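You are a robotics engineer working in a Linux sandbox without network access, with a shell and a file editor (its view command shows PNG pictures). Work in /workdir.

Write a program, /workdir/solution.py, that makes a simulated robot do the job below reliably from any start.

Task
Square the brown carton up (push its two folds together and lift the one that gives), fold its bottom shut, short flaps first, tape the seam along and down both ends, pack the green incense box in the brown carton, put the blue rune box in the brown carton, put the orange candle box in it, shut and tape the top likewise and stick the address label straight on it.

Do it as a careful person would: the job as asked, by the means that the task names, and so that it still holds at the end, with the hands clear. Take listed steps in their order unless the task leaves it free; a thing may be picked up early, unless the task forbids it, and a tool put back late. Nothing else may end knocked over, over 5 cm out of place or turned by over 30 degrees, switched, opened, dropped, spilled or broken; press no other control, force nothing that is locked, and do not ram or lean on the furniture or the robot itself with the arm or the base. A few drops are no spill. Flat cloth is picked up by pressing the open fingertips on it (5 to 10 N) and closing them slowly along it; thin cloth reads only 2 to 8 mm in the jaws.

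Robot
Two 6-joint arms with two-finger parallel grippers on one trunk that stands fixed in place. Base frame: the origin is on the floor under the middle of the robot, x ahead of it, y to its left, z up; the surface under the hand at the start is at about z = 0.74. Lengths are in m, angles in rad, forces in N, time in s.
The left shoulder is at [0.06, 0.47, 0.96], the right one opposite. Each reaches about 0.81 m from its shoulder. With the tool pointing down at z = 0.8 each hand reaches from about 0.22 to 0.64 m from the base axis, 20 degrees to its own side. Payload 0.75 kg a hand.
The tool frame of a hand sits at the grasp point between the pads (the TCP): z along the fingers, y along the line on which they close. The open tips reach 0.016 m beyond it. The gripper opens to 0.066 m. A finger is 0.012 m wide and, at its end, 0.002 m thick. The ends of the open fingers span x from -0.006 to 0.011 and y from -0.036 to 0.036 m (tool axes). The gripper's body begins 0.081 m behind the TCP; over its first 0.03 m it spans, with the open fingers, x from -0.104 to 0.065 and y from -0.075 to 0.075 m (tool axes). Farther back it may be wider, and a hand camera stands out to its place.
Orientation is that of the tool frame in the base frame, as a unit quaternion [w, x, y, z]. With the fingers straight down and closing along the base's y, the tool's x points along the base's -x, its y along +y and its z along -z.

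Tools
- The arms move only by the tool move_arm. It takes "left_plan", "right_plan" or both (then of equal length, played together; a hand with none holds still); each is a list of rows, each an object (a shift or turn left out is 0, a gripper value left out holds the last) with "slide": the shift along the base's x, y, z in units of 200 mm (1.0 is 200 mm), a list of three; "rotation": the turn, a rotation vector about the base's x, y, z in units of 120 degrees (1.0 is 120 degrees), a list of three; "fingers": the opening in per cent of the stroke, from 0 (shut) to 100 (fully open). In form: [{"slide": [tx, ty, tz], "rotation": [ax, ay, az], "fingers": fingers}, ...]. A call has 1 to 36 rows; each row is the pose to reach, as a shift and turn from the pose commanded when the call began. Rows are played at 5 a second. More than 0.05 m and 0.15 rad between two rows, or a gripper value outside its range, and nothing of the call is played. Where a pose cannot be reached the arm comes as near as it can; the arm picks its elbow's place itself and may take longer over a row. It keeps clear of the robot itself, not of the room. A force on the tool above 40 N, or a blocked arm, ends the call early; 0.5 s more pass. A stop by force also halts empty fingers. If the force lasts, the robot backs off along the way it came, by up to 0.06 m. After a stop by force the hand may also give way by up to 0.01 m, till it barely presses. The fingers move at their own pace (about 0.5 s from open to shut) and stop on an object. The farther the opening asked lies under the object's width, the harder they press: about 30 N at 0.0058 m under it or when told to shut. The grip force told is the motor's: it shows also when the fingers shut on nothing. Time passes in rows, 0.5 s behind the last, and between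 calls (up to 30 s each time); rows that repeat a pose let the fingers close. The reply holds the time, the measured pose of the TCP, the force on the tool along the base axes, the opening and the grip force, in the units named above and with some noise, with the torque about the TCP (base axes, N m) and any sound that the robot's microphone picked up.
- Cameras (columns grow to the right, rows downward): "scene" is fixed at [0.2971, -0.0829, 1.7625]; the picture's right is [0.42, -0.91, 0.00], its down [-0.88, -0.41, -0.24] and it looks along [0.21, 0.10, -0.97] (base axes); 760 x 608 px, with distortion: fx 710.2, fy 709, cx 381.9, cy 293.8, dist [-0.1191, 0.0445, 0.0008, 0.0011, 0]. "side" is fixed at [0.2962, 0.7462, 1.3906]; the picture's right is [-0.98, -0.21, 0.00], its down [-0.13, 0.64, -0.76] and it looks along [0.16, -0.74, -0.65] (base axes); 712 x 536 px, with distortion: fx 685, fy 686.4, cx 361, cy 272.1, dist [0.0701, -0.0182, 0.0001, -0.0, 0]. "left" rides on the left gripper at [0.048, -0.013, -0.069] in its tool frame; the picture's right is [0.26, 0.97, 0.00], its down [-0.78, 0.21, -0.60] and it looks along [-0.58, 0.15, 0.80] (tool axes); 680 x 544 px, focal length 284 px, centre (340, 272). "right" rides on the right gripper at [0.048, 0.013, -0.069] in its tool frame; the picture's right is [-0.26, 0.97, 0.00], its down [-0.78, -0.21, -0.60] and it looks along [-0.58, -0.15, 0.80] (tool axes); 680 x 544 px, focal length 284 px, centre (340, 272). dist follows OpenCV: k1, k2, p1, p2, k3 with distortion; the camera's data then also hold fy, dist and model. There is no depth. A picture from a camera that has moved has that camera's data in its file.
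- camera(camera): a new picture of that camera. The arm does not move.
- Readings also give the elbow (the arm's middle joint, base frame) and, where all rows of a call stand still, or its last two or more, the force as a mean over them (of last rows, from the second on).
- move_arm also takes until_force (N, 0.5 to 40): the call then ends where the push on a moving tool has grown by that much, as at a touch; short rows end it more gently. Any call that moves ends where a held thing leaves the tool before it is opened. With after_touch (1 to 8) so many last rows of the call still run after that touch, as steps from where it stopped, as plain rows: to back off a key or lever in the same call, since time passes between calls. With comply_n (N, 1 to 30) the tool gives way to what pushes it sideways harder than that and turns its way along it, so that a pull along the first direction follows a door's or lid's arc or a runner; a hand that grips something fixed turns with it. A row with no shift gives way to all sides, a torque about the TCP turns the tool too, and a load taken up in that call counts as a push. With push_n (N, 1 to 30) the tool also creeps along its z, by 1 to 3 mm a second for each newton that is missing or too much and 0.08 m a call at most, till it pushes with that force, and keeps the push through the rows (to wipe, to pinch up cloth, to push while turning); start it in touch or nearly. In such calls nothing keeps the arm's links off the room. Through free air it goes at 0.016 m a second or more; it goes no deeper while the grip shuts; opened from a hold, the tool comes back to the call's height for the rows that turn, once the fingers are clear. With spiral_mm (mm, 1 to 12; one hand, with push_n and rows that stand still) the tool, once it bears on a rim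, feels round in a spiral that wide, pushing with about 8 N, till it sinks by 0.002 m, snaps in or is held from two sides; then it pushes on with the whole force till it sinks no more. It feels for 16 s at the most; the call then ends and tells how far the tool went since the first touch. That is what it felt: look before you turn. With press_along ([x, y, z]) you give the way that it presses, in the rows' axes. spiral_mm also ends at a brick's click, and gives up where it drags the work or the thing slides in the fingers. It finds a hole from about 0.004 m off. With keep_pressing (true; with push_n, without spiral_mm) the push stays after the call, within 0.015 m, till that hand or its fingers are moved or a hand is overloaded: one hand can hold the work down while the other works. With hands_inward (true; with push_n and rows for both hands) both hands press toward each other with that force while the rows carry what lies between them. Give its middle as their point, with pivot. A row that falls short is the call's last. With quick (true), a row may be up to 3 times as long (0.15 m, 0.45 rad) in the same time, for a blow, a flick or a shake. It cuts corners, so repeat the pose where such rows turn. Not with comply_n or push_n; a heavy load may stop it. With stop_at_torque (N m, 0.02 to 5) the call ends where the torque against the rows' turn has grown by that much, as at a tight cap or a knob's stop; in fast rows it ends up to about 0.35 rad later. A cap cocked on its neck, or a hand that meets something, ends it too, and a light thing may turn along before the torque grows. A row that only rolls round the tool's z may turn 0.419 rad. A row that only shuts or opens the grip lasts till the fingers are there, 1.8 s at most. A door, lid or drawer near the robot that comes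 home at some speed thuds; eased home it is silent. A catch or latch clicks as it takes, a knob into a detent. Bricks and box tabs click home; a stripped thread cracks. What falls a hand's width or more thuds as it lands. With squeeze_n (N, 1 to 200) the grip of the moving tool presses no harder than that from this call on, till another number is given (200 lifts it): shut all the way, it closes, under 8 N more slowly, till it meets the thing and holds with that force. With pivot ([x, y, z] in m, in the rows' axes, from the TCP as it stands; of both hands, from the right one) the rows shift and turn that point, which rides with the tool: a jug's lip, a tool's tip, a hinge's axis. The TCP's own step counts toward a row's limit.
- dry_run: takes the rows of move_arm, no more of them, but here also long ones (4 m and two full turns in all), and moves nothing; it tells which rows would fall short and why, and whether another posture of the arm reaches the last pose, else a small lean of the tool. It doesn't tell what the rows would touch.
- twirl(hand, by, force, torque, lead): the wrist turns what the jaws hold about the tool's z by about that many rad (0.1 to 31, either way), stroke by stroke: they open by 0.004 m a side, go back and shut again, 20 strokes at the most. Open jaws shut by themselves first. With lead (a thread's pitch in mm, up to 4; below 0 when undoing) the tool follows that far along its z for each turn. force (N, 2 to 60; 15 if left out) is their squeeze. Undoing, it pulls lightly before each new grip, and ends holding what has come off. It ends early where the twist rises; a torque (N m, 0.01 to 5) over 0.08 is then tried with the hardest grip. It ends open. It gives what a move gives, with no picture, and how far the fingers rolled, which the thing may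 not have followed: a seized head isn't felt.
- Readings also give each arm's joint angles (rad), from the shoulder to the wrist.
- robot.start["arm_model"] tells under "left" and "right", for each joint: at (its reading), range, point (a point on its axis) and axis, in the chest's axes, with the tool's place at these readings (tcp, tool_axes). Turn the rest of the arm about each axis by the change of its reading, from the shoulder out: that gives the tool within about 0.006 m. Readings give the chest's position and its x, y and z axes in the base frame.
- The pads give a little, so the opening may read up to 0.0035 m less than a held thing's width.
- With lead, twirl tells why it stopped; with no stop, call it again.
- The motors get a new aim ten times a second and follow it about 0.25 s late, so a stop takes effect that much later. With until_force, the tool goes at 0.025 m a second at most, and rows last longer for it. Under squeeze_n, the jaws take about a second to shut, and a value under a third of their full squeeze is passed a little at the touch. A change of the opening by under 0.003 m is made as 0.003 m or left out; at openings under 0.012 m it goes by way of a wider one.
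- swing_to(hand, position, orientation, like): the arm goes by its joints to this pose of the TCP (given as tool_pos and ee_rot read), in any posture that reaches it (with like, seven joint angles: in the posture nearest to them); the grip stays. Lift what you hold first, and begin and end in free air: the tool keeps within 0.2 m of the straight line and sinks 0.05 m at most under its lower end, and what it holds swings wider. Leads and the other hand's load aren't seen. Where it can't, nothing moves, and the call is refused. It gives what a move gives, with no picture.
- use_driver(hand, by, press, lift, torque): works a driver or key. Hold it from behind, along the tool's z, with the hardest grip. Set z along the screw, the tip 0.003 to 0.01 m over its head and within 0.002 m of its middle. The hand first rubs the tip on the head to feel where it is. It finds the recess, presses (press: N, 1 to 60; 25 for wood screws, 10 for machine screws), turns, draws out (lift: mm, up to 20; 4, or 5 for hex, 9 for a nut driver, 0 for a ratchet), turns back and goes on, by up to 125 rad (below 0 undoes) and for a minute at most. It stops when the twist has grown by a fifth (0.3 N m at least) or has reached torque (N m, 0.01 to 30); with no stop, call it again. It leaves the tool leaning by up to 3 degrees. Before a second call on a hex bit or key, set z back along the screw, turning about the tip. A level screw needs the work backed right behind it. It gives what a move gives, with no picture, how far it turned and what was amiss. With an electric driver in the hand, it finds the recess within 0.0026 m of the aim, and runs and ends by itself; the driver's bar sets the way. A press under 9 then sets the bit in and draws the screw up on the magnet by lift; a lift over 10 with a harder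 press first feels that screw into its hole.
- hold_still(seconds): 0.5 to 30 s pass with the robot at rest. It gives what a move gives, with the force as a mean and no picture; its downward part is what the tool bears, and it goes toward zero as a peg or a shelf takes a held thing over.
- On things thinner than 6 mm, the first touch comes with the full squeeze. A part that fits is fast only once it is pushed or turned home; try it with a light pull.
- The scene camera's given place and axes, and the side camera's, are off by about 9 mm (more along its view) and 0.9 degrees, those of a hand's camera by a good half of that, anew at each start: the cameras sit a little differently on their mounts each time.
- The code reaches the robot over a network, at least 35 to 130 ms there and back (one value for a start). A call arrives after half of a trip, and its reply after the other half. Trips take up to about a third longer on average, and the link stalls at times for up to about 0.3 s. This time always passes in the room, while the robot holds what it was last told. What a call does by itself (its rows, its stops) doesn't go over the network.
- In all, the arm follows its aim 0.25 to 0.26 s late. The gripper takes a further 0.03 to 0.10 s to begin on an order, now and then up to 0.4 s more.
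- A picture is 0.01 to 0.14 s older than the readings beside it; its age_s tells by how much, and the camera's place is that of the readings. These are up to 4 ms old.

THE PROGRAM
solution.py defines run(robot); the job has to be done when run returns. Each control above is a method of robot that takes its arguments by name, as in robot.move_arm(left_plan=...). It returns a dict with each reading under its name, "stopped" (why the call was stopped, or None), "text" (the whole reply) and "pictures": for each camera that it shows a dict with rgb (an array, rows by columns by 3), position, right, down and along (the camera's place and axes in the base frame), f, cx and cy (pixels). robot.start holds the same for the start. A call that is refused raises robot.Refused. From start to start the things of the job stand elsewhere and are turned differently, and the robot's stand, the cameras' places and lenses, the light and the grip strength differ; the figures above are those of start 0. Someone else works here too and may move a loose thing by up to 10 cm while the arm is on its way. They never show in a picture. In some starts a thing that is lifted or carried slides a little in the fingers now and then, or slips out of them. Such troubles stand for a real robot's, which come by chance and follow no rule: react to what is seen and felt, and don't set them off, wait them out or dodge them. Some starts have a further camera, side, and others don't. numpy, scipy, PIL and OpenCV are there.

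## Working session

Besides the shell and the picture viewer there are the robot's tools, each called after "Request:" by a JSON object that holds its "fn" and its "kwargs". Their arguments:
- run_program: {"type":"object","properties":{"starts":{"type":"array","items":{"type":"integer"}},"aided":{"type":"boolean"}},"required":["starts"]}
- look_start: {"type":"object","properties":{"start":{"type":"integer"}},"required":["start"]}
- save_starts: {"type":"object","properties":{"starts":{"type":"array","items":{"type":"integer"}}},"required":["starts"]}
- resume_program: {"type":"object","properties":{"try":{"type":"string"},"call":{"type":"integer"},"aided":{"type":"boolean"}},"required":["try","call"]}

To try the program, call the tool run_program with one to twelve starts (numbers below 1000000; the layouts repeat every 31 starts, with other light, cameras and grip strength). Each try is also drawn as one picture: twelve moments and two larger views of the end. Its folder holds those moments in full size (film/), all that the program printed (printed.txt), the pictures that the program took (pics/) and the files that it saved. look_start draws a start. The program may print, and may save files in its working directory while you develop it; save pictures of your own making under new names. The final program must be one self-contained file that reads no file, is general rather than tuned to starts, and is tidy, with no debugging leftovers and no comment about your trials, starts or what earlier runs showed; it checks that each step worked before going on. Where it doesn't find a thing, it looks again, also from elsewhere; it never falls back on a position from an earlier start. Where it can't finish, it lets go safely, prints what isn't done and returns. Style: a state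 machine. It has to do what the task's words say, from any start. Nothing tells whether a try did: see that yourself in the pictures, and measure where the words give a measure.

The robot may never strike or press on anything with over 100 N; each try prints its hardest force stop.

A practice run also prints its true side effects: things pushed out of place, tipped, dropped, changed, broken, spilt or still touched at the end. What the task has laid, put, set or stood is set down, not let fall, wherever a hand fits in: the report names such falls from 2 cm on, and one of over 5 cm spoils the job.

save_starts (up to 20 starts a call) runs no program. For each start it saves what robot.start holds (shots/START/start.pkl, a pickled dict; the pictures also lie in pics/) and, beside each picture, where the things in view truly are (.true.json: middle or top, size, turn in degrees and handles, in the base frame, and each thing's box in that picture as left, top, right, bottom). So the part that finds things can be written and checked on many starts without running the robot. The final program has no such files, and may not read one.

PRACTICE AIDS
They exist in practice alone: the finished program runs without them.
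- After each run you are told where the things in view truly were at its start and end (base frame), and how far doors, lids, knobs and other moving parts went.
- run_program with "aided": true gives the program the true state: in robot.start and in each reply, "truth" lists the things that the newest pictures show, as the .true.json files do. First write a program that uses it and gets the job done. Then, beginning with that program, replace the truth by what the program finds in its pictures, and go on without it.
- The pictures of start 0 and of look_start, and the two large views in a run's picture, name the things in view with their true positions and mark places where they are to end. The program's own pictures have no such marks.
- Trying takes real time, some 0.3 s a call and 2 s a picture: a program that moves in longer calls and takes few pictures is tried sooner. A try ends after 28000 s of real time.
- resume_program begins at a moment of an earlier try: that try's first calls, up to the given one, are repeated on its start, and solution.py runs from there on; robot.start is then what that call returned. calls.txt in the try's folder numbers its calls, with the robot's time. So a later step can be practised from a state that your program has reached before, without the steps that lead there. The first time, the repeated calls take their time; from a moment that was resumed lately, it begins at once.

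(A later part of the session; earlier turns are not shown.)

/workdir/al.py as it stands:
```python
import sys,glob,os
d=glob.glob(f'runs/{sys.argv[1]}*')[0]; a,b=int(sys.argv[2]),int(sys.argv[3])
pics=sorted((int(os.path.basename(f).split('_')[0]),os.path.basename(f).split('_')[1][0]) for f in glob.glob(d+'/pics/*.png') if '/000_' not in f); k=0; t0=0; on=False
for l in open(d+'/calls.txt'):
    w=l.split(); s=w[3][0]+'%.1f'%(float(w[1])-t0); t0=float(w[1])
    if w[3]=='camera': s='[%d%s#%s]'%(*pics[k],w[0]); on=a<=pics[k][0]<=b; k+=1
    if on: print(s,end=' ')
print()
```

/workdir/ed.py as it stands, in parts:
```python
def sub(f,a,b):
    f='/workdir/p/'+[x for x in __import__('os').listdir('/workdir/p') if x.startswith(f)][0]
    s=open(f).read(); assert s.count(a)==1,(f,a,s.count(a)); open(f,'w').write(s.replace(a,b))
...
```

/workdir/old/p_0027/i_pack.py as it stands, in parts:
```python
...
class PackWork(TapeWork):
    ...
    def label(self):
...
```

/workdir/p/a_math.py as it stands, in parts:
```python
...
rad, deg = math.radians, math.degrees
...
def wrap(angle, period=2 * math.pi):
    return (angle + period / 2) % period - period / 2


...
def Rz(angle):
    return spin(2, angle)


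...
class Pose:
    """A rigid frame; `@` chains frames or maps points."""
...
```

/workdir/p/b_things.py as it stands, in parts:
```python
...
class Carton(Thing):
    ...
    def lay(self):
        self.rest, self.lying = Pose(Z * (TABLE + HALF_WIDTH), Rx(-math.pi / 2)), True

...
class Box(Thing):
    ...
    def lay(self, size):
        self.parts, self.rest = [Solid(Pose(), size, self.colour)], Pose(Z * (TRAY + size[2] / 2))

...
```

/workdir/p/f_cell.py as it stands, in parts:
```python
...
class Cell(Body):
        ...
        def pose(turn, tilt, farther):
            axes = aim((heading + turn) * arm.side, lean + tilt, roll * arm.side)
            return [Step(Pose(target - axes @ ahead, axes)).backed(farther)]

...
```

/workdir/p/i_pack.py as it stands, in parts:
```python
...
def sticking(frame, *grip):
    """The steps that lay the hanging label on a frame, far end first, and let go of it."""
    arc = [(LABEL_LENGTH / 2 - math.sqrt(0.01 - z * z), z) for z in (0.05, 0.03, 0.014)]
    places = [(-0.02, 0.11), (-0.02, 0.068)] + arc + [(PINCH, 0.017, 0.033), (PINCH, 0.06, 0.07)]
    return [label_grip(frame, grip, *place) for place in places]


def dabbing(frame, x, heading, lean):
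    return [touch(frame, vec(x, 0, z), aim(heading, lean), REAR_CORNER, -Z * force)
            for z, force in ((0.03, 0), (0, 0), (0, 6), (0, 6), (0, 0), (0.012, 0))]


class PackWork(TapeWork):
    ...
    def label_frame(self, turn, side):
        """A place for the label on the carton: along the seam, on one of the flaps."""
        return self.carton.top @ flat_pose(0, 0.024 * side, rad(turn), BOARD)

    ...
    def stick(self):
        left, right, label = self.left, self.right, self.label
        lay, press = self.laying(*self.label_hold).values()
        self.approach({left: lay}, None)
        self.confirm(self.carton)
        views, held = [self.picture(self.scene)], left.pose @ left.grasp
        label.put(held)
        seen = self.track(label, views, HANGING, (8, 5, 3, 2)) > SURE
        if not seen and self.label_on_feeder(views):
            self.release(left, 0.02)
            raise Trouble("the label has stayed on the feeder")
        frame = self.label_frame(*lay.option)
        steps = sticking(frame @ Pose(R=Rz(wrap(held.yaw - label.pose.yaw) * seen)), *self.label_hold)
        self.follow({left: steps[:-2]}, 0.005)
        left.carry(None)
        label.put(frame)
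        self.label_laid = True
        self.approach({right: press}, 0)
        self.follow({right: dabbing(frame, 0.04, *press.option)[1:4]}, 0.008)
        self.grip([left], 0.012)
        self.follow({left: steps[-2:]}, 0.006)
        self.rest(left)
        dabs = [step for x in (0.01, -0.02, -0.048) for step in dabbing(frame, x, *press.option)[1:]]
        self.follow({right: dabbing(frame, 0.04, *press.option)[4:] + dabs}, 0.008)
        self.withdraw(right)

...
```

View /tmp/m.png

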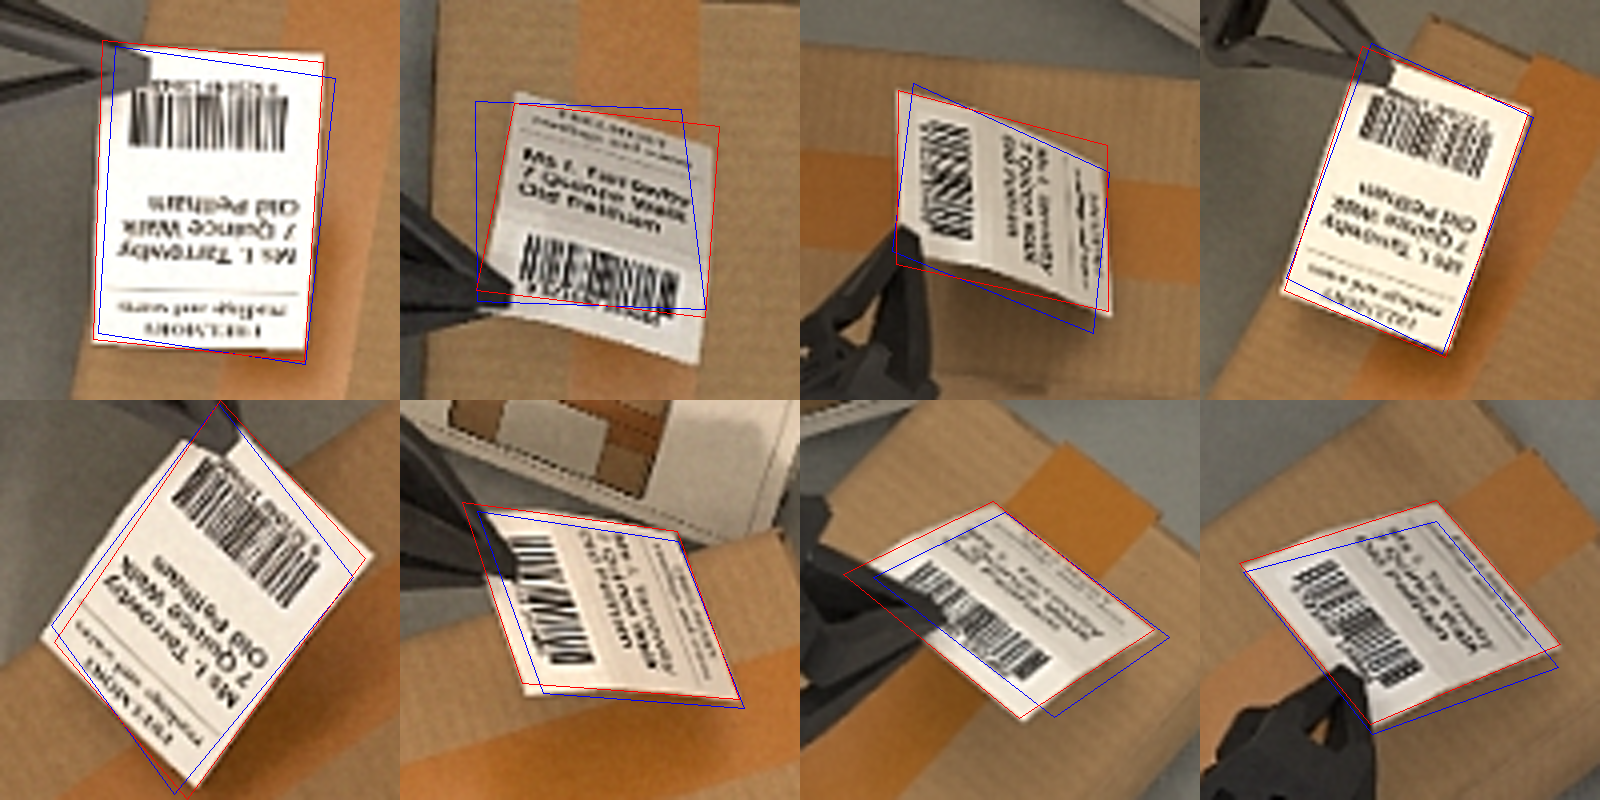

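```bash
cd /workdir && cat ed.py | head -20 && cat > e1.py <<'EOF'
from ed import *
sub('p/i_pack.py', '''def dabbing(frame''', '''def askew(swivel, seen):
    """How far the hanging label is turned in the fingers. Held by its corner it swings round a little as it sags.

    Its bend makes it look a few degrees off; only what is seen beyond these is taken for a slip.
    """
    usual = rad(0.07 * swivel) * (abs(swivel) > 25)
    return usual if seen is None else seen - np.clip(seen - usual, -rad(3), rad(3))


def dabbing(frame''')
sub('p/i_pack.py', '''        frame = self.label_frame(*lay.option)
        steps = sticking(frame @ Pose(R=Rz(wrap(held.yaw - label.pose.yaw) * seen)), *self.label_hold)
''', '''        frame = self.label_frame(*lay.option)
        turn = askew(self.label_hold[1], wrap(label.pose.yaw - held.yaw) if seen else None)
        steps = sticking(frame @ Pose(R=Rz(-turn)), *self.label_hold)
''')
EOF
python3 e1.py; cat p/g_carton.py
```

```text
def sub(f,a,b):
    f='/workdir/p/'+[x for x in __import__('os').listdir('/workdir/p') if x.startswith(f)][0]
    s=open(f).read(); assert s.count(a)==1,(f,a,s.count(a)); open(f,'w').write(s.replace(a,b))
def between(f,a,b,new):
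    """replace from the start of a up to the start of b"""
    f='/workdir/p/'+[x for x in __import__('os').listdir('/workdir/p') if x.startswith(f)][0]
    s=open(f).read(); assert s.count(a)==1,(f,a,s.count(a)); i=s.index(a); j=s.index(b,i+1) if b else len(s); open(f,'w').write(s[:i]+new+s[j:])


# ------------------------------------------------------------------ handling the carton

DRIFTS = (0.06, 0.1)            # the carton may be slid this far to the right while it is squared
SHEARED = 120                   # from this angle between them the walls spring back to square
LONG_FLAP = {"left": "far", "right": "near"}        # which hand works on which
FLAT_MIDDLE = Pose(-X * WIDTH / 2)


def squaring(arm, ground, slide, level=0.0, begun=0.0):
    """One hand's steps to square the flat carton, in stages. The left holds its fold down, the right lifts the other.

    The walls are taken well past square, as they spring back. The level is that of the table for this hand.
    """
    table = ground.moved(Z * (TABLE + level))

    def at(skew, force=0.0, ease_off=0.0):
        swing, rock = rad(min(skew, 88)), rad(max(skew - 88, 0))
        drift = -X * (slide * (1 - math.cos(swing)) + ease_off)
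        right = vec(-LENGTH / 2 - WIDTH * math.cos(swing), 0, WIDTH * math.sin(swing))
        left = vec(LENGTH * (math.cos(rock) - 0.5), 0, LENGTH * math.sin(rock))
        push = unit(left - right) * force * (skew > begun - 8)
        if arm.side < 0:
            lean = np.interp(skew, (100, 135), (18, 30))
            return touch(table, right + drift + Z * (0.0028 + ease_off * 0.3), aim(0, lean), FORE_CORNER, push)
        lean, down = np.interp(skew, (35, 88), (16, 46)), np.interp(skew, (10, 40, 80, 85), (3, 1.5, 1.5, 0))
        return touch(table, left + drift + Z * 0.0125 * math.sin(rad(lean)), aim(180, lean), FORE_CORNER,
                     -push * (1, 1, min(1, rock * 10)) - Z * down)

    def closing(*skews):
        return [at(skew, np.interp(skew, (2, 3, 6, 7.5, 24, 35, 50, 80, 130, 135), (8, 9, 13.5, 15, 15, 8, 4, 2, 2, 5)))
                for skew in np.r_[skews]]

    out, first, last = ground.R @ X * arm.side, at(2), at(88, 0, 0.012)
    easing = [at(skew, np.interp(skew, (88, 105, 133, 135), (0, 0.5, 0.5, 3)), np.interp(skew, (88, 105), (0.012, 0)))
              for skew in np.r_[135:88:-2]]
    return {"beside": [first.moved(out * 0.01 + Z * 0.035), first.moved(out * 0.009)], "touch": [first],
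            "press": closing(2, 3), "break": closing(slice(4, 7), slice(7.5, 25, 1.5), slice(26, 37, 2)),
            "swing": closing(slice(38, 135, 2), 135, 135) + easing,
            "leave": [last, last.moved(out * 0.02 + Z * 0.015), last.moved(out * 0.035 + Z * 0.07)]}


def hinge(name, angle):
    """A flap's frame on the carton's top: x along its crease, y out of its outer face, z to its free edge."""
    turn, half = {"near": (0, WIDTH), "left": (-90, LENGTH), "far": (180, WIDTH), "right": (90, LENGTH)}[name]
    return Pose(R=Rz(rad(turn))) @ Pose((0, (half + BOARD) / 2, HINGE[name] - HEIGHT / 2), Rx(rad(angle)))


def on_flap(top, name, angle, axes, force=0.0, along=0.0, up=0.058, face=1, at=TIP):
    """The step that presses a fingertip on the outer face (1) or the inner one (-1) of a flap at that angle."""
    flap = hinge(name, angle)
    return touch(top, flap @ vec(along, face * BOARD / 2, up), axes, at, -flap.R[:, 1] * face * force)


def inward(arm):
    """The heading, on the carton, from an arm's side to its middle."""
    return 90 + 90 * arm.side


class CartonWork(Cell):
    """Squaring the carton, turning it about and folding its flaps."""

    def __init__(self, robot):
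        super().__init__(robot)
        self.fold_bias = 0.0            # how much higher than usual the right hand takes its fold

    @property
    def footing(self):
        """The pose on the floor under the carton's middle."""
        return flat_pose(*self.carton.middle.p[:2], self.carton.ground.yaw)

    def merit_at(self, ground, plan, *arguments):
        """How well a plan would go with the carton at that place."""
        kept = self.carton.ground
        self.carton.put(ground)
        worth = merit(plan, *arguments)
        self.carton.put(kept)
        return worth

    def station(self, aside=0.0):
        """Where the carton stands for folding and packing."""
        return flat_pose(max(0.42, self.edge + 0.09), aside, rad(90))

    def depth(self):
        """How far ahead the middle of the lying carton should be."""
        return min(0.465, self.leaflet.ground.p[0] - 0.145) if self.leaflet in self.things else 0.465

    def tilted(self, footing, angle, lift=0.0):
        """The carton's middle when it is rolled about its length by an angle, its lowest edge so far over the table."""
        height = HALF_WIDTH * abs(math.sin(angle)) + self.carton.foot * math.cos(angle)
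        return footing @ Pose(Z * (TABLE + height + lift), Rx(angle))

    def rolling(self, start, end, angles, lift):
        """Frames of the carton's middle as it is lifted a little, taken to another footing and angle and set down."""
        middle = [self.tilted(start.toward(end, t), np.interp(t, (0, 1), angles), lift) for t in np.linspace(0, 1, 9)]
        return [self.tilted(start, angles[0])] + middle + [self.tilted(end, angles[1])]

    # -------------------------------------------------------------- flat

    def flat_room(self, grounds):
        """How far the flat carton's outline stays from everything else at these places."""
        rim = Solid(FLAT_MIDDLE.moved(Z * (TABLE + 0.005)), (LENGTH + WIDTH + BOARD, 2 * ON_FLAPS, 0))
        return self.room_for(rim, grounds, self.carton)

    def squaring_ways(self, drift):
        def make(arm):
            stages = squaring(arm, self.carton.ground, drift)
            return [step for steps in stages.values() for step in steps[:-1:8] + steps[-1:]]

        return self.plan_both(make, [()], moving=[self.carton])

    def squaring_merit(self, ground, drift):
        """How well the carton can be squared from there, and then stood up."""
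        squared = ground @ Pose(X * (WIDTH / 2 * math.cos(rad(self.carton.skew)) - drift - 0.015))
        worth = min((self.flat_room([ground]) + 0.008) / 0.015, (ground.p[0] - self.edge) / 0.06)
        for place, *plan in ((ground, self.squaring_ways, drift), (squared, self.standing_ways)):
            worth = min(worth, self.merit_at(place, *plan)) if worth > 0 else worth
        return worth

    def berth(self):
        """A better place to square the carton than where it lies, if there is one and it is needed; else None."""
        def place(ahead, aside, turn):
            return flat_pose(self.depth() + ahead, aside, rad(90 + turn))

        ground = self.carton.ground
        straight = abs(wrap(ground.yaw - rad(90))) < rad(13)
        here = max(self.squaring_merit(ground, drift) for drift in DRIFTS) if straight else -1
        if here > 0.6:
            return None
        options = around((0, -0.02, 0.02, -0.04), np.r_[-0.025:0.1:0.012], (0, 8, -8), DRIFTS)
        best, worth = best_of(options, lambda *option: self.squaring_merit(place(*option[:3]), option[3]),
                              strays((0, 0.05, 0, DRIFTS[0]), (4, 1.5, 0.015, 1)))
        shift, turn = ground.gap(place(*best[:3]))
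        return None if here > (0 if shift < 0.015 and turn < rad(3) else max(0, worth - 0.3)) else place(*best[:3])

    def line_up(self, end):
        """Slide the flat carton to another place under two fingertips."""
        carton = self.carton
        start, finish = carton.ground @ FLAT_MIDDLE, end @ FLAT_MIDDLE

        def slide(ahead, aside):
            return [start.toward(finish, t).moved(vec(ahead, aside, 0) * math.sin(math.pi * t))
                    for t in np.linspace(0, 1, 9)]

        middles = slide(*max(around((0, -0.025, 0.025, -0.05), (0, -0.025, 0.025)), key=lambda bulge: min(
            self.flat_room([middle @ FLAT_MIDDLE.inv() for middle in slide(*bulge)[2:]]), 0.008) - 0.05 * norm(bulge)))

        def make(arm, heading, lean):
            points = [middle @ vec(arm.side * 0.09, 0, TABLE + 0.012) for middle in middles]
            steps = [touch(Pose(), point, aim(heading * arm.side, lean), REAR_CORNER,
                           -Z * 7 + (point - before) / max(norm(point - before), 0.002) * 2.5)
                     for before, point in zip(points[:1] + points, points + points[-1:])]
            first, last = steps[0], steps[-1]
            return [first.moved(Z * 0.03), first.moved(0)] + steps + [last.moved(0), last.moved(Z * 0.03)]

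        ways = self.plan_both(make, around((-60, -80, -40), (20, 30, 10)), touching=[carton])
        self.approach(ways, 0)
        self.confirm(carton)
        self.follow({arm: way.steps[1:] for arm, way in ways.items()}, 0.008)
        carton.put(end)
        self.watch()

    def square(self):
        """Push the folds together. Taken too low the right one does not give; too high, the finger slips over it."""
        carton, left, right = self.carton, self.left, self.right
        drift = max(DRIFTS, key=partial(self.squaring_merit, carton.ground))
        self.approach(self.squaring_ways(drift), 0)
        self.confirm(carton)
        beside = {arm: squaring(arm, carton.ground, drift)["beside"][-1] for arm in self.arms}
        levels = self.feel(beside, TABLE, REAR_CORNER)
        levels[right] += self.fold_bias
        stages = {arm: squaring(arm, carton.ground, drift, levels[arm], carton.skew) for arm in self.arms}

        def stage(name, pace):
            """Tells how much farther apart than meant the fingertips then are."""
            self.follow({arm: stages[arm][name] for arm in self.arms}, pace)
            meant = norm(left.aim @ FORE_CORNER - right.aim @ FORE_CORNER)
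            return norm(left.pose @ FORE_CORNER - right.pose @ FORE_CORNER) - meant

        self.follow({arm: stages[arm]["beside"][1:] for arm in self.arms})
        self.settle(right, within=0.0006)
        stage("touch", 0.003)
        gap = stage("press", 0.01)
        if gap > -0.012:
            gap = stage("break", 0.01)
        if abs(gap) > 0.012:
            self.fold_bias += math.copysign(0.0013, gap)
            if gap > 0:
                self.follow({arm: [Step(step.pose, step.force * 0.6, step.at).moved(0)
                                   for step in stages[arm]["break"][::-4]]
                             for arm in self.arms}, 0.01)
            self.follow({arm: stages[arm]["beside"][:1] for arm in self.arms}, 0.01)
            raise Trouble("the carton has stayed flat")
        carton.put(carton.ground @ Pose(-X * (drift + 0.005)))
        stage("swing", 0.01)
        stage("leave", 0.01)
        self.watch(skew=(80, 30))

    # -------------------------------------------------------------- turning

    def standing_ways(self):
        """Ways to carry the carton to its station by the short flaps. One that stands already is sheared true there."""
        carton = self.carton
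        frames = self.rolling(self.footing, self.station(), (-math.pi / 2 * carton.lying, 0), 0.01)
        skews = np.interp(range(len(frames)), (1, 9), (90 if carton.lying else carton.skew, 90))
        places = list(zip(frames, skews))
        if not carton.lying:
            places[-1:-1] = [(frames[-2] @ Pose(R=Rz(rad(90 - skew))), skew)
                             for skew in (100, 110, SHEARED, SHEARED, 105, 90)]

        def make(arm, lean, across, roll):
            end = Pose(X * arm.side * LENGTH / 2)
            splay = np.interp(range(len(places)), (1, 5), (carton.flap(arm.hand), -22))
            grip = Pose(R=Rz(rad(90 * arm.side))) @ Pose((0, across, 0.055), aim(90, lean, roll))
            tops = [frame @ end @ Pose(Z * HEIGHT / 2, Rz(rad(skew - 90))) @ end.inv() for frame, skew in places]
            steps = [Step(top @ hinge(arm.hand, angle) @ grip, Z * 0.4) for top, angle in zip(tops, splay)]
            return [steps[0].backed(0.046)] + steps + [steps[-1].backed(0.045)]

        leans = (25, 15, 32, 38, 45) if carton.lying else (0, 15, -15)
        return self.plan_both(make, around(leans, (-0.015, 0, 0.015, 0.03), (180, 172, 188)),
                              strays((leans[0], -0.015 * carton.lying, 180), (0.004, 1, 0.008)),
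                              moving=[carton], opening=0.04)

    def stand(self):
        """Take the carton by the short flaps of its open end and stand it with that end up."""
        carton = self.carton
        paths = self.come_to(carton, self.standing_ways(), 0.04)
        self.follow({arm: steps[1:2] for arm, steps in paths.items()}, 0.015)
        self.grip(self.arms, 0)
        if min(arm.width for arm in self.arms) < 0.001:
            raise Trouble("a hand has missed its flap")
        carton.stand()
        carton.put(self.station())
        carton.expect(skew=(90, 0))
        self.follow({arm: steps[2:-2] for arm, steps in paths.items()}, 0.012)
        self.settle(*self.arms)
        self.follow({arm: steps[-2:-1] for arm, steps in paths.items()}, 0.003)
        self.grip(self.arms, STROKE)
        self.follow({arm: steps[-1:] for arm, steps in paths.items()})
        self.watch(skew=(90, 0) if carton.bottom_shut else (85, 6),
                   left=(-5, 12), right=(-5, 12), near=(0, 4), far=(0, 4))

    def swept_room(self, footings):
        """How far the foot of the standing carton stays from everything else at these places."""
        return self.room_for(Solid(Z * (TABLE + 0.005), (2 * HALF_LENGTH, 2 * HALF_WIDTH, 0)), footings, self.carton)

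    def turning_ways(self, end):
        """Ways to slide the standing carton to a footing with two opposite corners caught between the open fingers."""
        def footings():
            return [self.footing.toward(end, t) for t in np.linspace(0, 1, 7)]

        def make(arm, swivel, lean):
            corner, heading = vec(HALF_LENGTH, -HALF_WIDTH, 0) * arm.side, inward(arm) - 45
            point = corner + Rz(rad(heading - swivel)) @ X * STROKE / 2 + Z * (TABLE + self.carton.foot + 0.02)
            steps = [touch(footing, point, aim(heading + swivel, lean), FORE_CORNER, -unit(corner) * 2.5)
                     for footing in footings()]
            return ([steps[0].backed(0.04), steps[0].backed(0.004)] + steps
                    + [steps[-1], steps[-1].backed(0.004), steps[-1].backed(0.04)])

        if self.swept_room(footings()[2:]) < min(0.004, self.swept_room([self.footing])):
            raise Trouble("there is no room to turn the carton")
        return self.plan_both(make, around((0, 12, -12, 22, -22), (45, 35, 55, 27)), strays((0, 45), (0.003, 0.002)),
                              moving=[self.carton], opening=STROKE)

    def handle(self, paths):
        """Close in on the carton with both open hands and move it."""
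        self.follow({arm: steps[1:3] for arm, steps in paths.items()}, 0.006)
        self.follow({arm: steps[3:] for arm, steps in paths.items()}, 0.008)

    def turn(self, end):
        paths = self.come_to(self.carton, self.turning_ways(end), STROKE)
        self.carton.put(end)
        self.handle(paths)
        self.watch()

    def place_for(self, plan, options, place, cost):
        """None if the plan goes well where the carton stands, else the best place to turn it to first."""
        def value(*option):
            worth = self.merit_at(place(*option), plan)
            return min(worth, merit(self.turning_ways, place(*option)) + 0.3) if worth > 0 else worth

        here = merit(plan)
        if here > 0.6:
            return None
        best, worth = best_of(options, value, cost)
        return None if here > max(0, worth - 0.3) else place(*best)

    def tipping_ways(self, end):
        """Ways to lay the carton down, clamped between the open fingertips, which stand square to its end walls."""
        def make(arm, azimuth, slant):
            axes = Rx(-rad(azimuth)) @ aim(inward(arm), 90 - slant)
            point = vec(arm.side * HALF_LENGTH, 0.03, min(0.01, 0.038 - 0.0345 * math.sin(rad(azimuth))))
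            frames = self.rolling(self.footing, end, (0, math.pi / 2), 0.012)
            steps = [touch(frame, point, axes, FORE_CORNER, -X * arm.side * 7) for frame in frames]
            first, last = [steps[i].moved(frames[i].R @ X * arm.side * 0.016) for i in (0, -1)]
            return [first, steps[0].moved(0)] + steps + [steps[-1].moved(0), last]

        return self.plan_both(make, around((50, 65, 35, 80, 20), (12, 15, 8)), strays((50, 12), (0.002, 0.005)),
                              moving=[self.carton], opening=STROKE)

    def tipping_end(self):
        """The best place to lay the carton down from where it stands."""
        def place(ahead, aside):
            return flat_pose(self.depth() + ahead, aside, rad(90))

        best, _ = best_of(around((0, -0.02), (0, -0.025, 0.025, -0.05, 0.05, -0.075)),
                          lambda *option: merit(self.tipping_ways, place(*option)), strays(0, (8, 2)))
        return place(*best)

    def tipping_place(self):
        def plan():
            if abs(wrap(self.carton.ground.yaw - rad(90))) > rad(15):
                raise Trouble("the carton is turned the wrong way for tipping")
            return self.tipping_ways(self.tipping_end())

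        return self.place_for(plan, around((0, -0.03, 0.03, -0.06)), self.station, strays(0, [2]))

    def tip_over(self):
        """Lay the carton down with its taped end away from the robot."""
        carton, end = self.carton, self.tipping_end()
        paths = self.come_to(carton, self.tipping_ways(end), STROKE)
        carton.bottom_shut, carton.taped = True, False
        carton.lay()
        carton.put(end)
        carton.expect(**{name: (0, 0) for name in carton.FLAPS})
        self.handle(paths)
        self.watch(**{name: (0, 6) for name in carton.FLAPS})

    # -------------------------------------------------------------- flaps

    def sweep(self, make, options, cost, opening=0.0):
        """Work on the flaps with the fingertips of both hands."""
        ways = self.plan_both(make, options, cost, moving=[self.carton], opening=opening)
        self.follow({arm: steps[1:] for arm, steps in self.come_to(self.carton, ways, opening).items()}, 0.01)

    def spread(self, names):
        """Bend two flaps, one for each hand, so far outwards that they stay out of the way."""
        carton = self.carton

        def make(arm, turn, lean):
            name = names[self.arms.index(arm)]
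            start, axes = carton.flap(name), aim(inward(arm) + turn * arm.side, lean)
            steps = [on_flap(carton.top, name, angle, axes,
                             np.interp(start - angle, (-4, 6, 62), (0, 1.5, 3.5)), face=-1)
                     for angle in np.linspace(start + 22, -90, 10)]
            steps += [on_flap(carton.top, name, angle, axes, face=-1) for angle in (-75, -55, -35)]
            return [steps[0].moved(Z * 0.04)] + steps + [steps[-1].moved(Z * 0.05)]

        leans = (40, 30, 50) if "near" in names else (5, 15, 0)
        self.sweep(make, around((0, 20, -20, 40), leans), strays((0, leans[0]), (0.002, 0.004)))
        self.watch(**{name: (-43, 15) for name in names})

    def pushing_in(self, flattest, end, back, arm, turn):
        """Steps that push an arm's short flap in to an angle, then back off through other angles.

        Near level it is pressed close to its crease, which keeps the hand's body clear of the long flaps.
        """
        def at(angle, moment=0.0):
            axes = aim(inward(arm) + turn * arm.side, np.interp(angle, (0, 45, 90, 120), (flattest, 45, 45, 39)))
            corner = FORE_CORNER + (REAR_CORNER - FORE_CORNER) * np.interp(angle, (30, 60), (0, 1))
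            up = np.interp(angle, (55, 90), (0.057, 0.042))
            return on_flap(self.carton.top, arm.hand, angle, axes, moment / up, 0, up, at=corner)

        start = self.carton.flap(arm.hand)
        angles = np.linspace(start - 18, end, 13)
        return ([at(angle, np.interp(angle - start, (0, 10, 45), (0, 0.14, 0.285))) for angle in angles]
                + [at(angle) for angle in back] + [at(back[-1]).moved(Z * 0.04)])

    def bend_short_flaps(self):
        """Without a bottom the carton shears at a touch, so its short flaps are started with the fingers apart."""
        self.sweep(partial(self.pushing_in, 90, 70, (60, 45, 30)), around((0, -4, 4)), strays(0, [0.025]), 0.045)
        self.watch(skew=(self.carton.skew, 4), left=(38, 20), right=(38, 20))

    def fold_short_flaps(self):
        """Press both short flaps in, well past level, as they spring back."""
        carton = self.carton
        self.sweep(partial(self.pushing_in, 45, 121, (115, 100, 80, 60)), around((0, 15, -15, 30)), strays(0, [0.004]))
        self.watch(skew=(carton.skew, 0 if carton.bottom_shut else 2), left=(63, 20), right=(63, 20))

    def fold_long_flaps(self):
        """Bend the near flap over the short ones while the left hand holds these down, then the far one.

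        Each is pinched by its end, as a push from the side would move the carton.
        """
        carton, left, right = self.carton, self.left, self.right
        leans = {}

        def pinch(arm, angle, down=0.0, lean=None):
            flap = carton.top @ hinge(LONG_FLAP[arm.hand], angle)
            pose = flap @ Pose((-0.085, 0, 0.05), aim(0, lean or leans[arm]))
            return Step(pose, -Z * down, pose.inv() @ flap @ (-X * 0.06))

        def pinching(arm, other=None):
            def make(lean):
                steps = [pinch(arm, angle, 0, lean) for angle in (carton.flap(LONG_FLAP[arm.hand]), 0, 35, 65, 38)]
                return [steps[0].backed(0.055)] + steps + [steps[-1].backed(0.06)]

            way = self.plan(arm, make, around((60, 50, 70, 40)), strays(60, [0.004]),
                            moving=[carton], opening=0.04, other=other)
            leans[arm] = way.option[0]
            return way

        def take(arm, to):
            begun = carton.flap(LONG_FLAP[arm.hand])
            self.follow({arm: [pinch(arm, begun)]}, 0.015)
            self.grip([arm], 0)
            if arm.width < 0.001:
                raise Trouble(f"the {arm.hand} hand has missed its flap")
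            self.follow({arm: [pinch(arm, angle, 4) for angle in ramp(begun, to, 6)]})

        def holding(turn, tilt):
            def at(x, y, z, lean, force=0.0):
                step = touch(carton.top, vec(x, y, z), Rx(-rad(tilt)) @ aim(180 + turn, lean, 90), TIP + Y * 0.0345)
                return Step(step.pose, -Z * force)

            inside = min(-0.055, (hinge("right", carton.flap("right")) @ (Z * (FLAP - 0.009)))[0])
            return [at(inside, -0.008, 0.085, 38), at(inside, -0.008, 0.03, 36), at(-0.053, -0.008, -0.01, 22, 2),
                    at(-0.051, -0.016, 0.03, 22), at(-0.03, -0.022, 0.07, 24), at(0.02, -0.03, 0.13, 30)]

        hold = self.plan(left, holding, around((0, 6, 12), (0, 4, 8)), strays(0, (0.005, 0.006)),
                         moving=[carton], opening=STROKE)
        self.approach({right: pinching(right)}, 0.04)
        holds = self.come_to(carton, {left: hold}, STROKE)[left]
        take(right, min(carton.flap("near"), 0) * 0.2)
        self.follow({left: holds[1:2]})
        self.settle(left)
        self.follow({left: holds[2:3]}, 0.007)
        self.follow({right: [pinch(right, angle, 5) for angle in ramp(0, 50, 6)]})
        self.follow({left: holds[3:]}, 0.012)
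        self.follow({right: [pinch(right, angle, 5) for angle in (55, 60, 65)]})
        carton.expect(skew=(90, 0), near=(65, 0), left=(87, 0), right=(87, 0))

        self.approach({left: pinching(left, right.balls())}, 0.04)
        take(left, 70)
        self.follow({arm: [pinch(arm, angle, 2) for angle in (55, 45, 38)] for arm in self.arms})
        self.grip(self.arms, 0.02)
        self.follow({arm: [pinch(arm, 38).backed(0.07)] for arm in self.arms})
        self.watch(near=(33, 25), far=(33, 25))

    def crease_long_flaps(self):
        """Press both long flaps level, so that they stay nearly shut; at the same time, lest the carton slide."""
        carton = self.carton

        def make(arm, turn, lean):
            def at(angle, force=0.0):
                return on_flap(carton.top, LONG_FLAP[arm.hand], angle, aim(inward(arm) + turn, lean), force, -0.023)

            start = carton.flap(LONG_FLAP[arm.hand])
            angles = np.r_[start - 22, start - 8, np.linspace(start + 2, 99, 8), 99]
            return ([at(angle, np.interp(angle - start, (0, 8, 40), (0, 1, 4))) for angle in angles]
                    + [at(angle) for angle in (92, 75, 50, 28)])

        self.sweep(make, around((-15, -5, -25, 8, -40), (50, 40, 60)), strays((-15, 50), (0.003, 0.004)))
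        self.watch(near=(45, 25), far=(45, 25))Traceback (most recent call last):
  File "/workdir/e1.py", line 2, in <module>
    sub('p/i_pack.py', '''def dabbing(frame''', '''def askew(swivel, seen):
    ~~~^^^^^^^^^^^^^^^^^^^^^^^^^^^^^^^^^^^^^^^^^^^^^^^^^^^^^^^^^^^^^^^^^^^^
        """How far the hanging label is turned in the fingers. Held by its corner it swings round a little as it sags.
        ^^^^^^^^^^^^^^^^^^^^^^^^^^^^^^^^^^^^^^^^^^^^^^^^^^^^^^^^^^^^^^^^^^^^^^^^^^^^^^^^^^^^^^^^^^^^^^^^^^^^^^^^^^^^^^
    ...<6 lines>...
    
    
    def dabbing(frame''')
    ^^^^^^^^^^^^^^^^^^^^^
  File "/workdir/ed.py", line 2, in sub
    f='/workdir/p/'+[x for x in __import__('os').listdir('/workdir/p') if x.startswith(f)][0]
                    ~~~~~~~~~~~~~~~~~~~~~~~~~~~~~~~~~~~~~~~~~~~~~~~~~~~~~~~~~~~~~~~~~~~~~~^^^
IndexError: list index out of range
```

```bash
cd /workdir && sed -i "s#'p/i_pack.py'#'i_'#" e1.py && python3 e1.py && git diff --no-index old/p_128 p | head -50; python3 al.py 129_start332 0 900 | fold -w 220 | cut -c1-220
```

```text
[6s#5] m4.8 [8l#7] m2.4 [11l#9] m1.6 [13l#11] m3.4 [16l#13] m3.6 [18l#15] m3.9 [21l#17] m4.6 s1.3 m2.2 [26l#21] m1.9 s1.3 m4.2 [31l#25] m3.5 [34l#27] m1.9 [36l#29] m2.1 m3.1 [40r#32] m2.3 [42r#34] m1.6 [44r#36] m3.2 [47r
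#38] m3.2 [49r#40] m3.5 [52r#42] m4.3 s1.4 m2.5 [57r#46] m2.0 s1.4 m3.6 [62r#50] m3.5 [65r#52] m1.5 [67r#54] m1.6 [69r#56] m2.7 [72s#58] m25.7 m2.8 m0.7 m0.8 [78s#63] [79l#64] [80r#65] m7.9 m2.0 [84l#68] m2.6 [86r#70] [8
7s#71] m11.2 m2.0 m0.7 m0.9 m0.8 [94s#77] [95l#78] [96r#79] m1.6 m0.7 m0.8 m0.8 m1.5 m0.9 m0.8 m0.7 m0.8 m1.2 m1.5 m4.8 m7.9 m7.8 m1.2 m2.5 m2.4 [117l#97] m1.8 [119r#99] [120s#100] m7.7 m8.2 m1.3 m1.0 m0.8 [127s#106] [12
8l#107] [129r#108] m1.7 m1.0 m7.9 m1.4 m0.8 m0.7 m0.8 m1.4 m2.3 m1.1 m4.0 [142l#120] m4.0 [145r#122] [146s#123] m5.2 m3.4 m0.8 m0.7 m0.8 [152s#129] [153l#130] [154r#131] m1.7 m1.0 m5.0 m0.7 m0.8 m0.8 m1.3 m1.9 m1.0 m3.0 
[166l#142] m3.1 [168r#144] [169s#145] m6.7 m4.7 m0.7 m0.8 m0.8 [175s#151] [176l#152] [177r#153] m7.3 m2.1 [180l#156] m1.8 [182r#158] [183s#159] m3.3 m1.6 m0.8 m0.8 m0.8 [189s#165] [190l#166] [191r#167] m6.1 m1.5 [194l#17
0] m1.8 [196r#172] [197s#173] m3.8 m0.8 m0.8 m5.3 m0.8 m0.8 [204s#180] [205l#181] [206r#182] m1.7 m1.1 m1.0 m1.2 m0.7 m0.8 m0.8 m1.5 m2.4 m3.6 m1.1 m5.3 s1.2 s0.9 m4.4 m0.8 m0.7 m1.4 m1.2 m5.6 m1.0 m2.0 s0.8 m0.9 m2.0 m1
.4 s1.3 m2.0 [237l#211] m3.5 [239r#213] [240s#214] m8.6 m2.2 m0.8 m0.7 [245s#219] [246l#220] [247r#221] m6.7 m2.1 [250l#224] m4.0 [252r#226] [253s#227] m4.8 m1.8 m0.7 m0.8 m0.8 [259s#233] [260l#234] [261r#235] m2.5 m5.6 
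m2.0 [265l#239] m2.3 [267r#241] [268s#242] [269s#243] m3.6 [271r#245] m4.2 [273r#247] m1.5 m0.8 m1.3 m1.2 m5.0 m2.2 m5.6 s1.3 s1.3 s1.1 m3.0 m0.8 m0.8 m0.7 m2.6 [291l#263] [292s#264] m3.1 m1.0 m0.8 m0.7 [297s#269] [298l#
270] [299r#271] m3.4 m5.2 m0.8 m0.7 m1.2 m1.0 m0.7 m0.8 m0.8 m0.8 m0.8 m7.8 m2.3 m0.8 m0.8 m1.8 m4.1 m3.4 m4.3 m3.2 m7.8 m7.1 m0.8 m0.8 m0.7 m1.2 m1.1 m0.7 m0.8 m0.8 m0.7 m7.8 m2.6 m3.2 m7.3 m2.0 [339l#308] [340s#309] m4
.2 s1.8 s1.2 m5.9 m1.4 m0.8 m1.2 m4.9 m1.0 m1.2 m3.4 m2.3 [353r#322] [354s#323] m2.4 m4.3 m0.9 [358s#327] [359l#328] [360r#329] m2.3 m5.6 m4.0 [364l#333] m2.6 [366r#335] [367s#336] m3.3 s1.3 m2.4 m2.3 s1.4 m2.3 m0.8 m0.8
 m0.7 [377s#346] [378l#347] [379r#348] m2.0 m7.7 m3.6 [383l#352] m3.5 [385r#354] [386s#355] m3.6 s1.3 m2.8 m8.8 m7.7 s1.7 s1.6 m7.7 m0.8 m0.8 m0.8 [399s#367] [400l#368] [401r#369] m1.6 m1.0 m6.2 m0.8 m0.7 m0.8 m1.4 m1.4 
m1.0 m3.2 [412l#380] m3.2 [414r#382] [415s#383] m3.2 m2.6 m0.7 m0.8 m0.9 [421s#389] [422l#390] [423r#391] m7.5 m2.3 [426l#394] m2.2 [428r#396] [429s#397] m3.8 m2.0 m0.7 m0.8 m0.8 [435s#403] [436l#404] [437r#405] m7.5 m2.
1 [440l#408] m1.7 [442r#410] [443s#411] [444s#412] m2.7 m2.5 [447s#415] m1.9 [449l#417] m28.0 m0.8 [452l#420] m1.2 m0.8 m1.3 m1.2 m2.4 m4.3 s1.1 s1.0 m4.2 m0.7 m0.8 [466s#432] [467l#433] [468r#434] m1.7 m0.8 m0.8 m0.7 m2
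.8 m1.0 m2.5 m2.6 [477l#443] m2.6 [479r#445] [480s#446] [481s#447] m2.6 [483r#449] m10.1 m0.8 m0.7 m0.8 [488r#454] m1.1 m1.4 m1.2 m2.5 m5.8 m0.8 m0.8 m0.7 [497s#463] [498l#464] [499r#465] m1.6 m0.8 m0.7 m0.9 m2.6 m0.9 m2
.6 m0.8 [508l#474] m2.6 [510r#476] [511s#477] [512s#478] m4.2 [514r#480] m3.7 m0.8 m0.8 [518r#484] m1.2 m0.8 m0.8 m0.8 m1.3 m1.2 m2.6 m4.4 m0.8 m0.8 [529s#495] [530l#496] [531r#497] m1.6 m0.8 m2.6 m0.9 m2.6 m0.8 [538l#50
4] m3.0 [540r#506] [541s#507] m3.7 m2.4 m0.8 m0.7 [546s#512] [547l#513] [548r#514] m8.1 m0.8 m1.5 [552l#518] m1.6 [554r#520] [555s#521] m3.0 s1.3 m1.4 m4.4 s1.4 s1.0 m3.1 m0.8 [564s#530] [565l#531] [566r#532] m1.6 m1.2 m
2.9 m1.2 m0.8 m0.7 m0.8 m1.7 m2.9 m3.6 m1.2 m4.8 s1.2 s0.9 m5.5 m0.8 m0.8 m0.7 m1.4 m1.2 m6.7 m2.3 m1.0 m1.1 m4.0 [593l#558] m1.8 [595r#560] [596s#561] m4.4 m1.8 m0.8 m0.8 m0.8 [602s#567] [603l#568] [604r#569] m5.1 m2.3 
[607l#572] m1.8 [609r#574] [610s#575] m25.8 m7.4 m0.8 m0.8 m0.8 [616s#581] [617l#582] [618r#583] m2.5 m6.8 m2.0 [622l#587] m2.1 [624r#589] [625s#590] [626s#591] m3.1 s1.4 m3.1 [630r#595] m4.0 [632r#597] m1.4 m0.8 m0.8 m1
.3 m1.2 m5.0 m2.2 m6.0 s1.4 s1.3 s1.2 m3.9 m0.8 m0.8 m0.7 m2.2 [650l#614] [651s#615] m3.0 s1.5 s1.0 m2.4 [656s#620] [657l#621] [658r#622] m3.5 m4.8 m0.7 m0.8 m0.9 m1.1 m1.0 m0.8 m0.7 m0.8 m0.8 m0.7 m1.0 m0.8 m7.8 m1.4 m0
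.8 m1.7 m4.2 m3.4 m2.6 s1.3 s0.9 m2.9 m3.2 m7.8 m7.1 m0.7 m0.8 m1.2 m0.9 m0.9 m0.8 m0.7 m7.8 m2.2 m3.2 m7.2 m1.8 [699l#662] [700s#663] m4.6 s1.9 s1.1 m6.2 m1.4 m0.8 m0.7 m0.8 m1.1 m5.0 m1.0 m1.2 m3.3 m2.4 [715r#678] [716
s#679] [717s#680] m2.1 s1.4 s0.9 m3.1 [722l#685] m3.8 m0.8 m0.7 m0.8 [727l#690] m1.4 m0.7 m1.6 m1.2 m5.8 m3.4 m0.7 m0.8 m0.8 [737s#700] [738l#701] [739r#702] [740s#703] m5.4 m3.4 m0.8 m2.1 m1.2 m3.8 m5.0 m7.8 m2.2 m2.4 m
2.3 [752l#715] m2.3 [754r#717] [755s#718] m2.9 m3.0 bash: git: command not found
```

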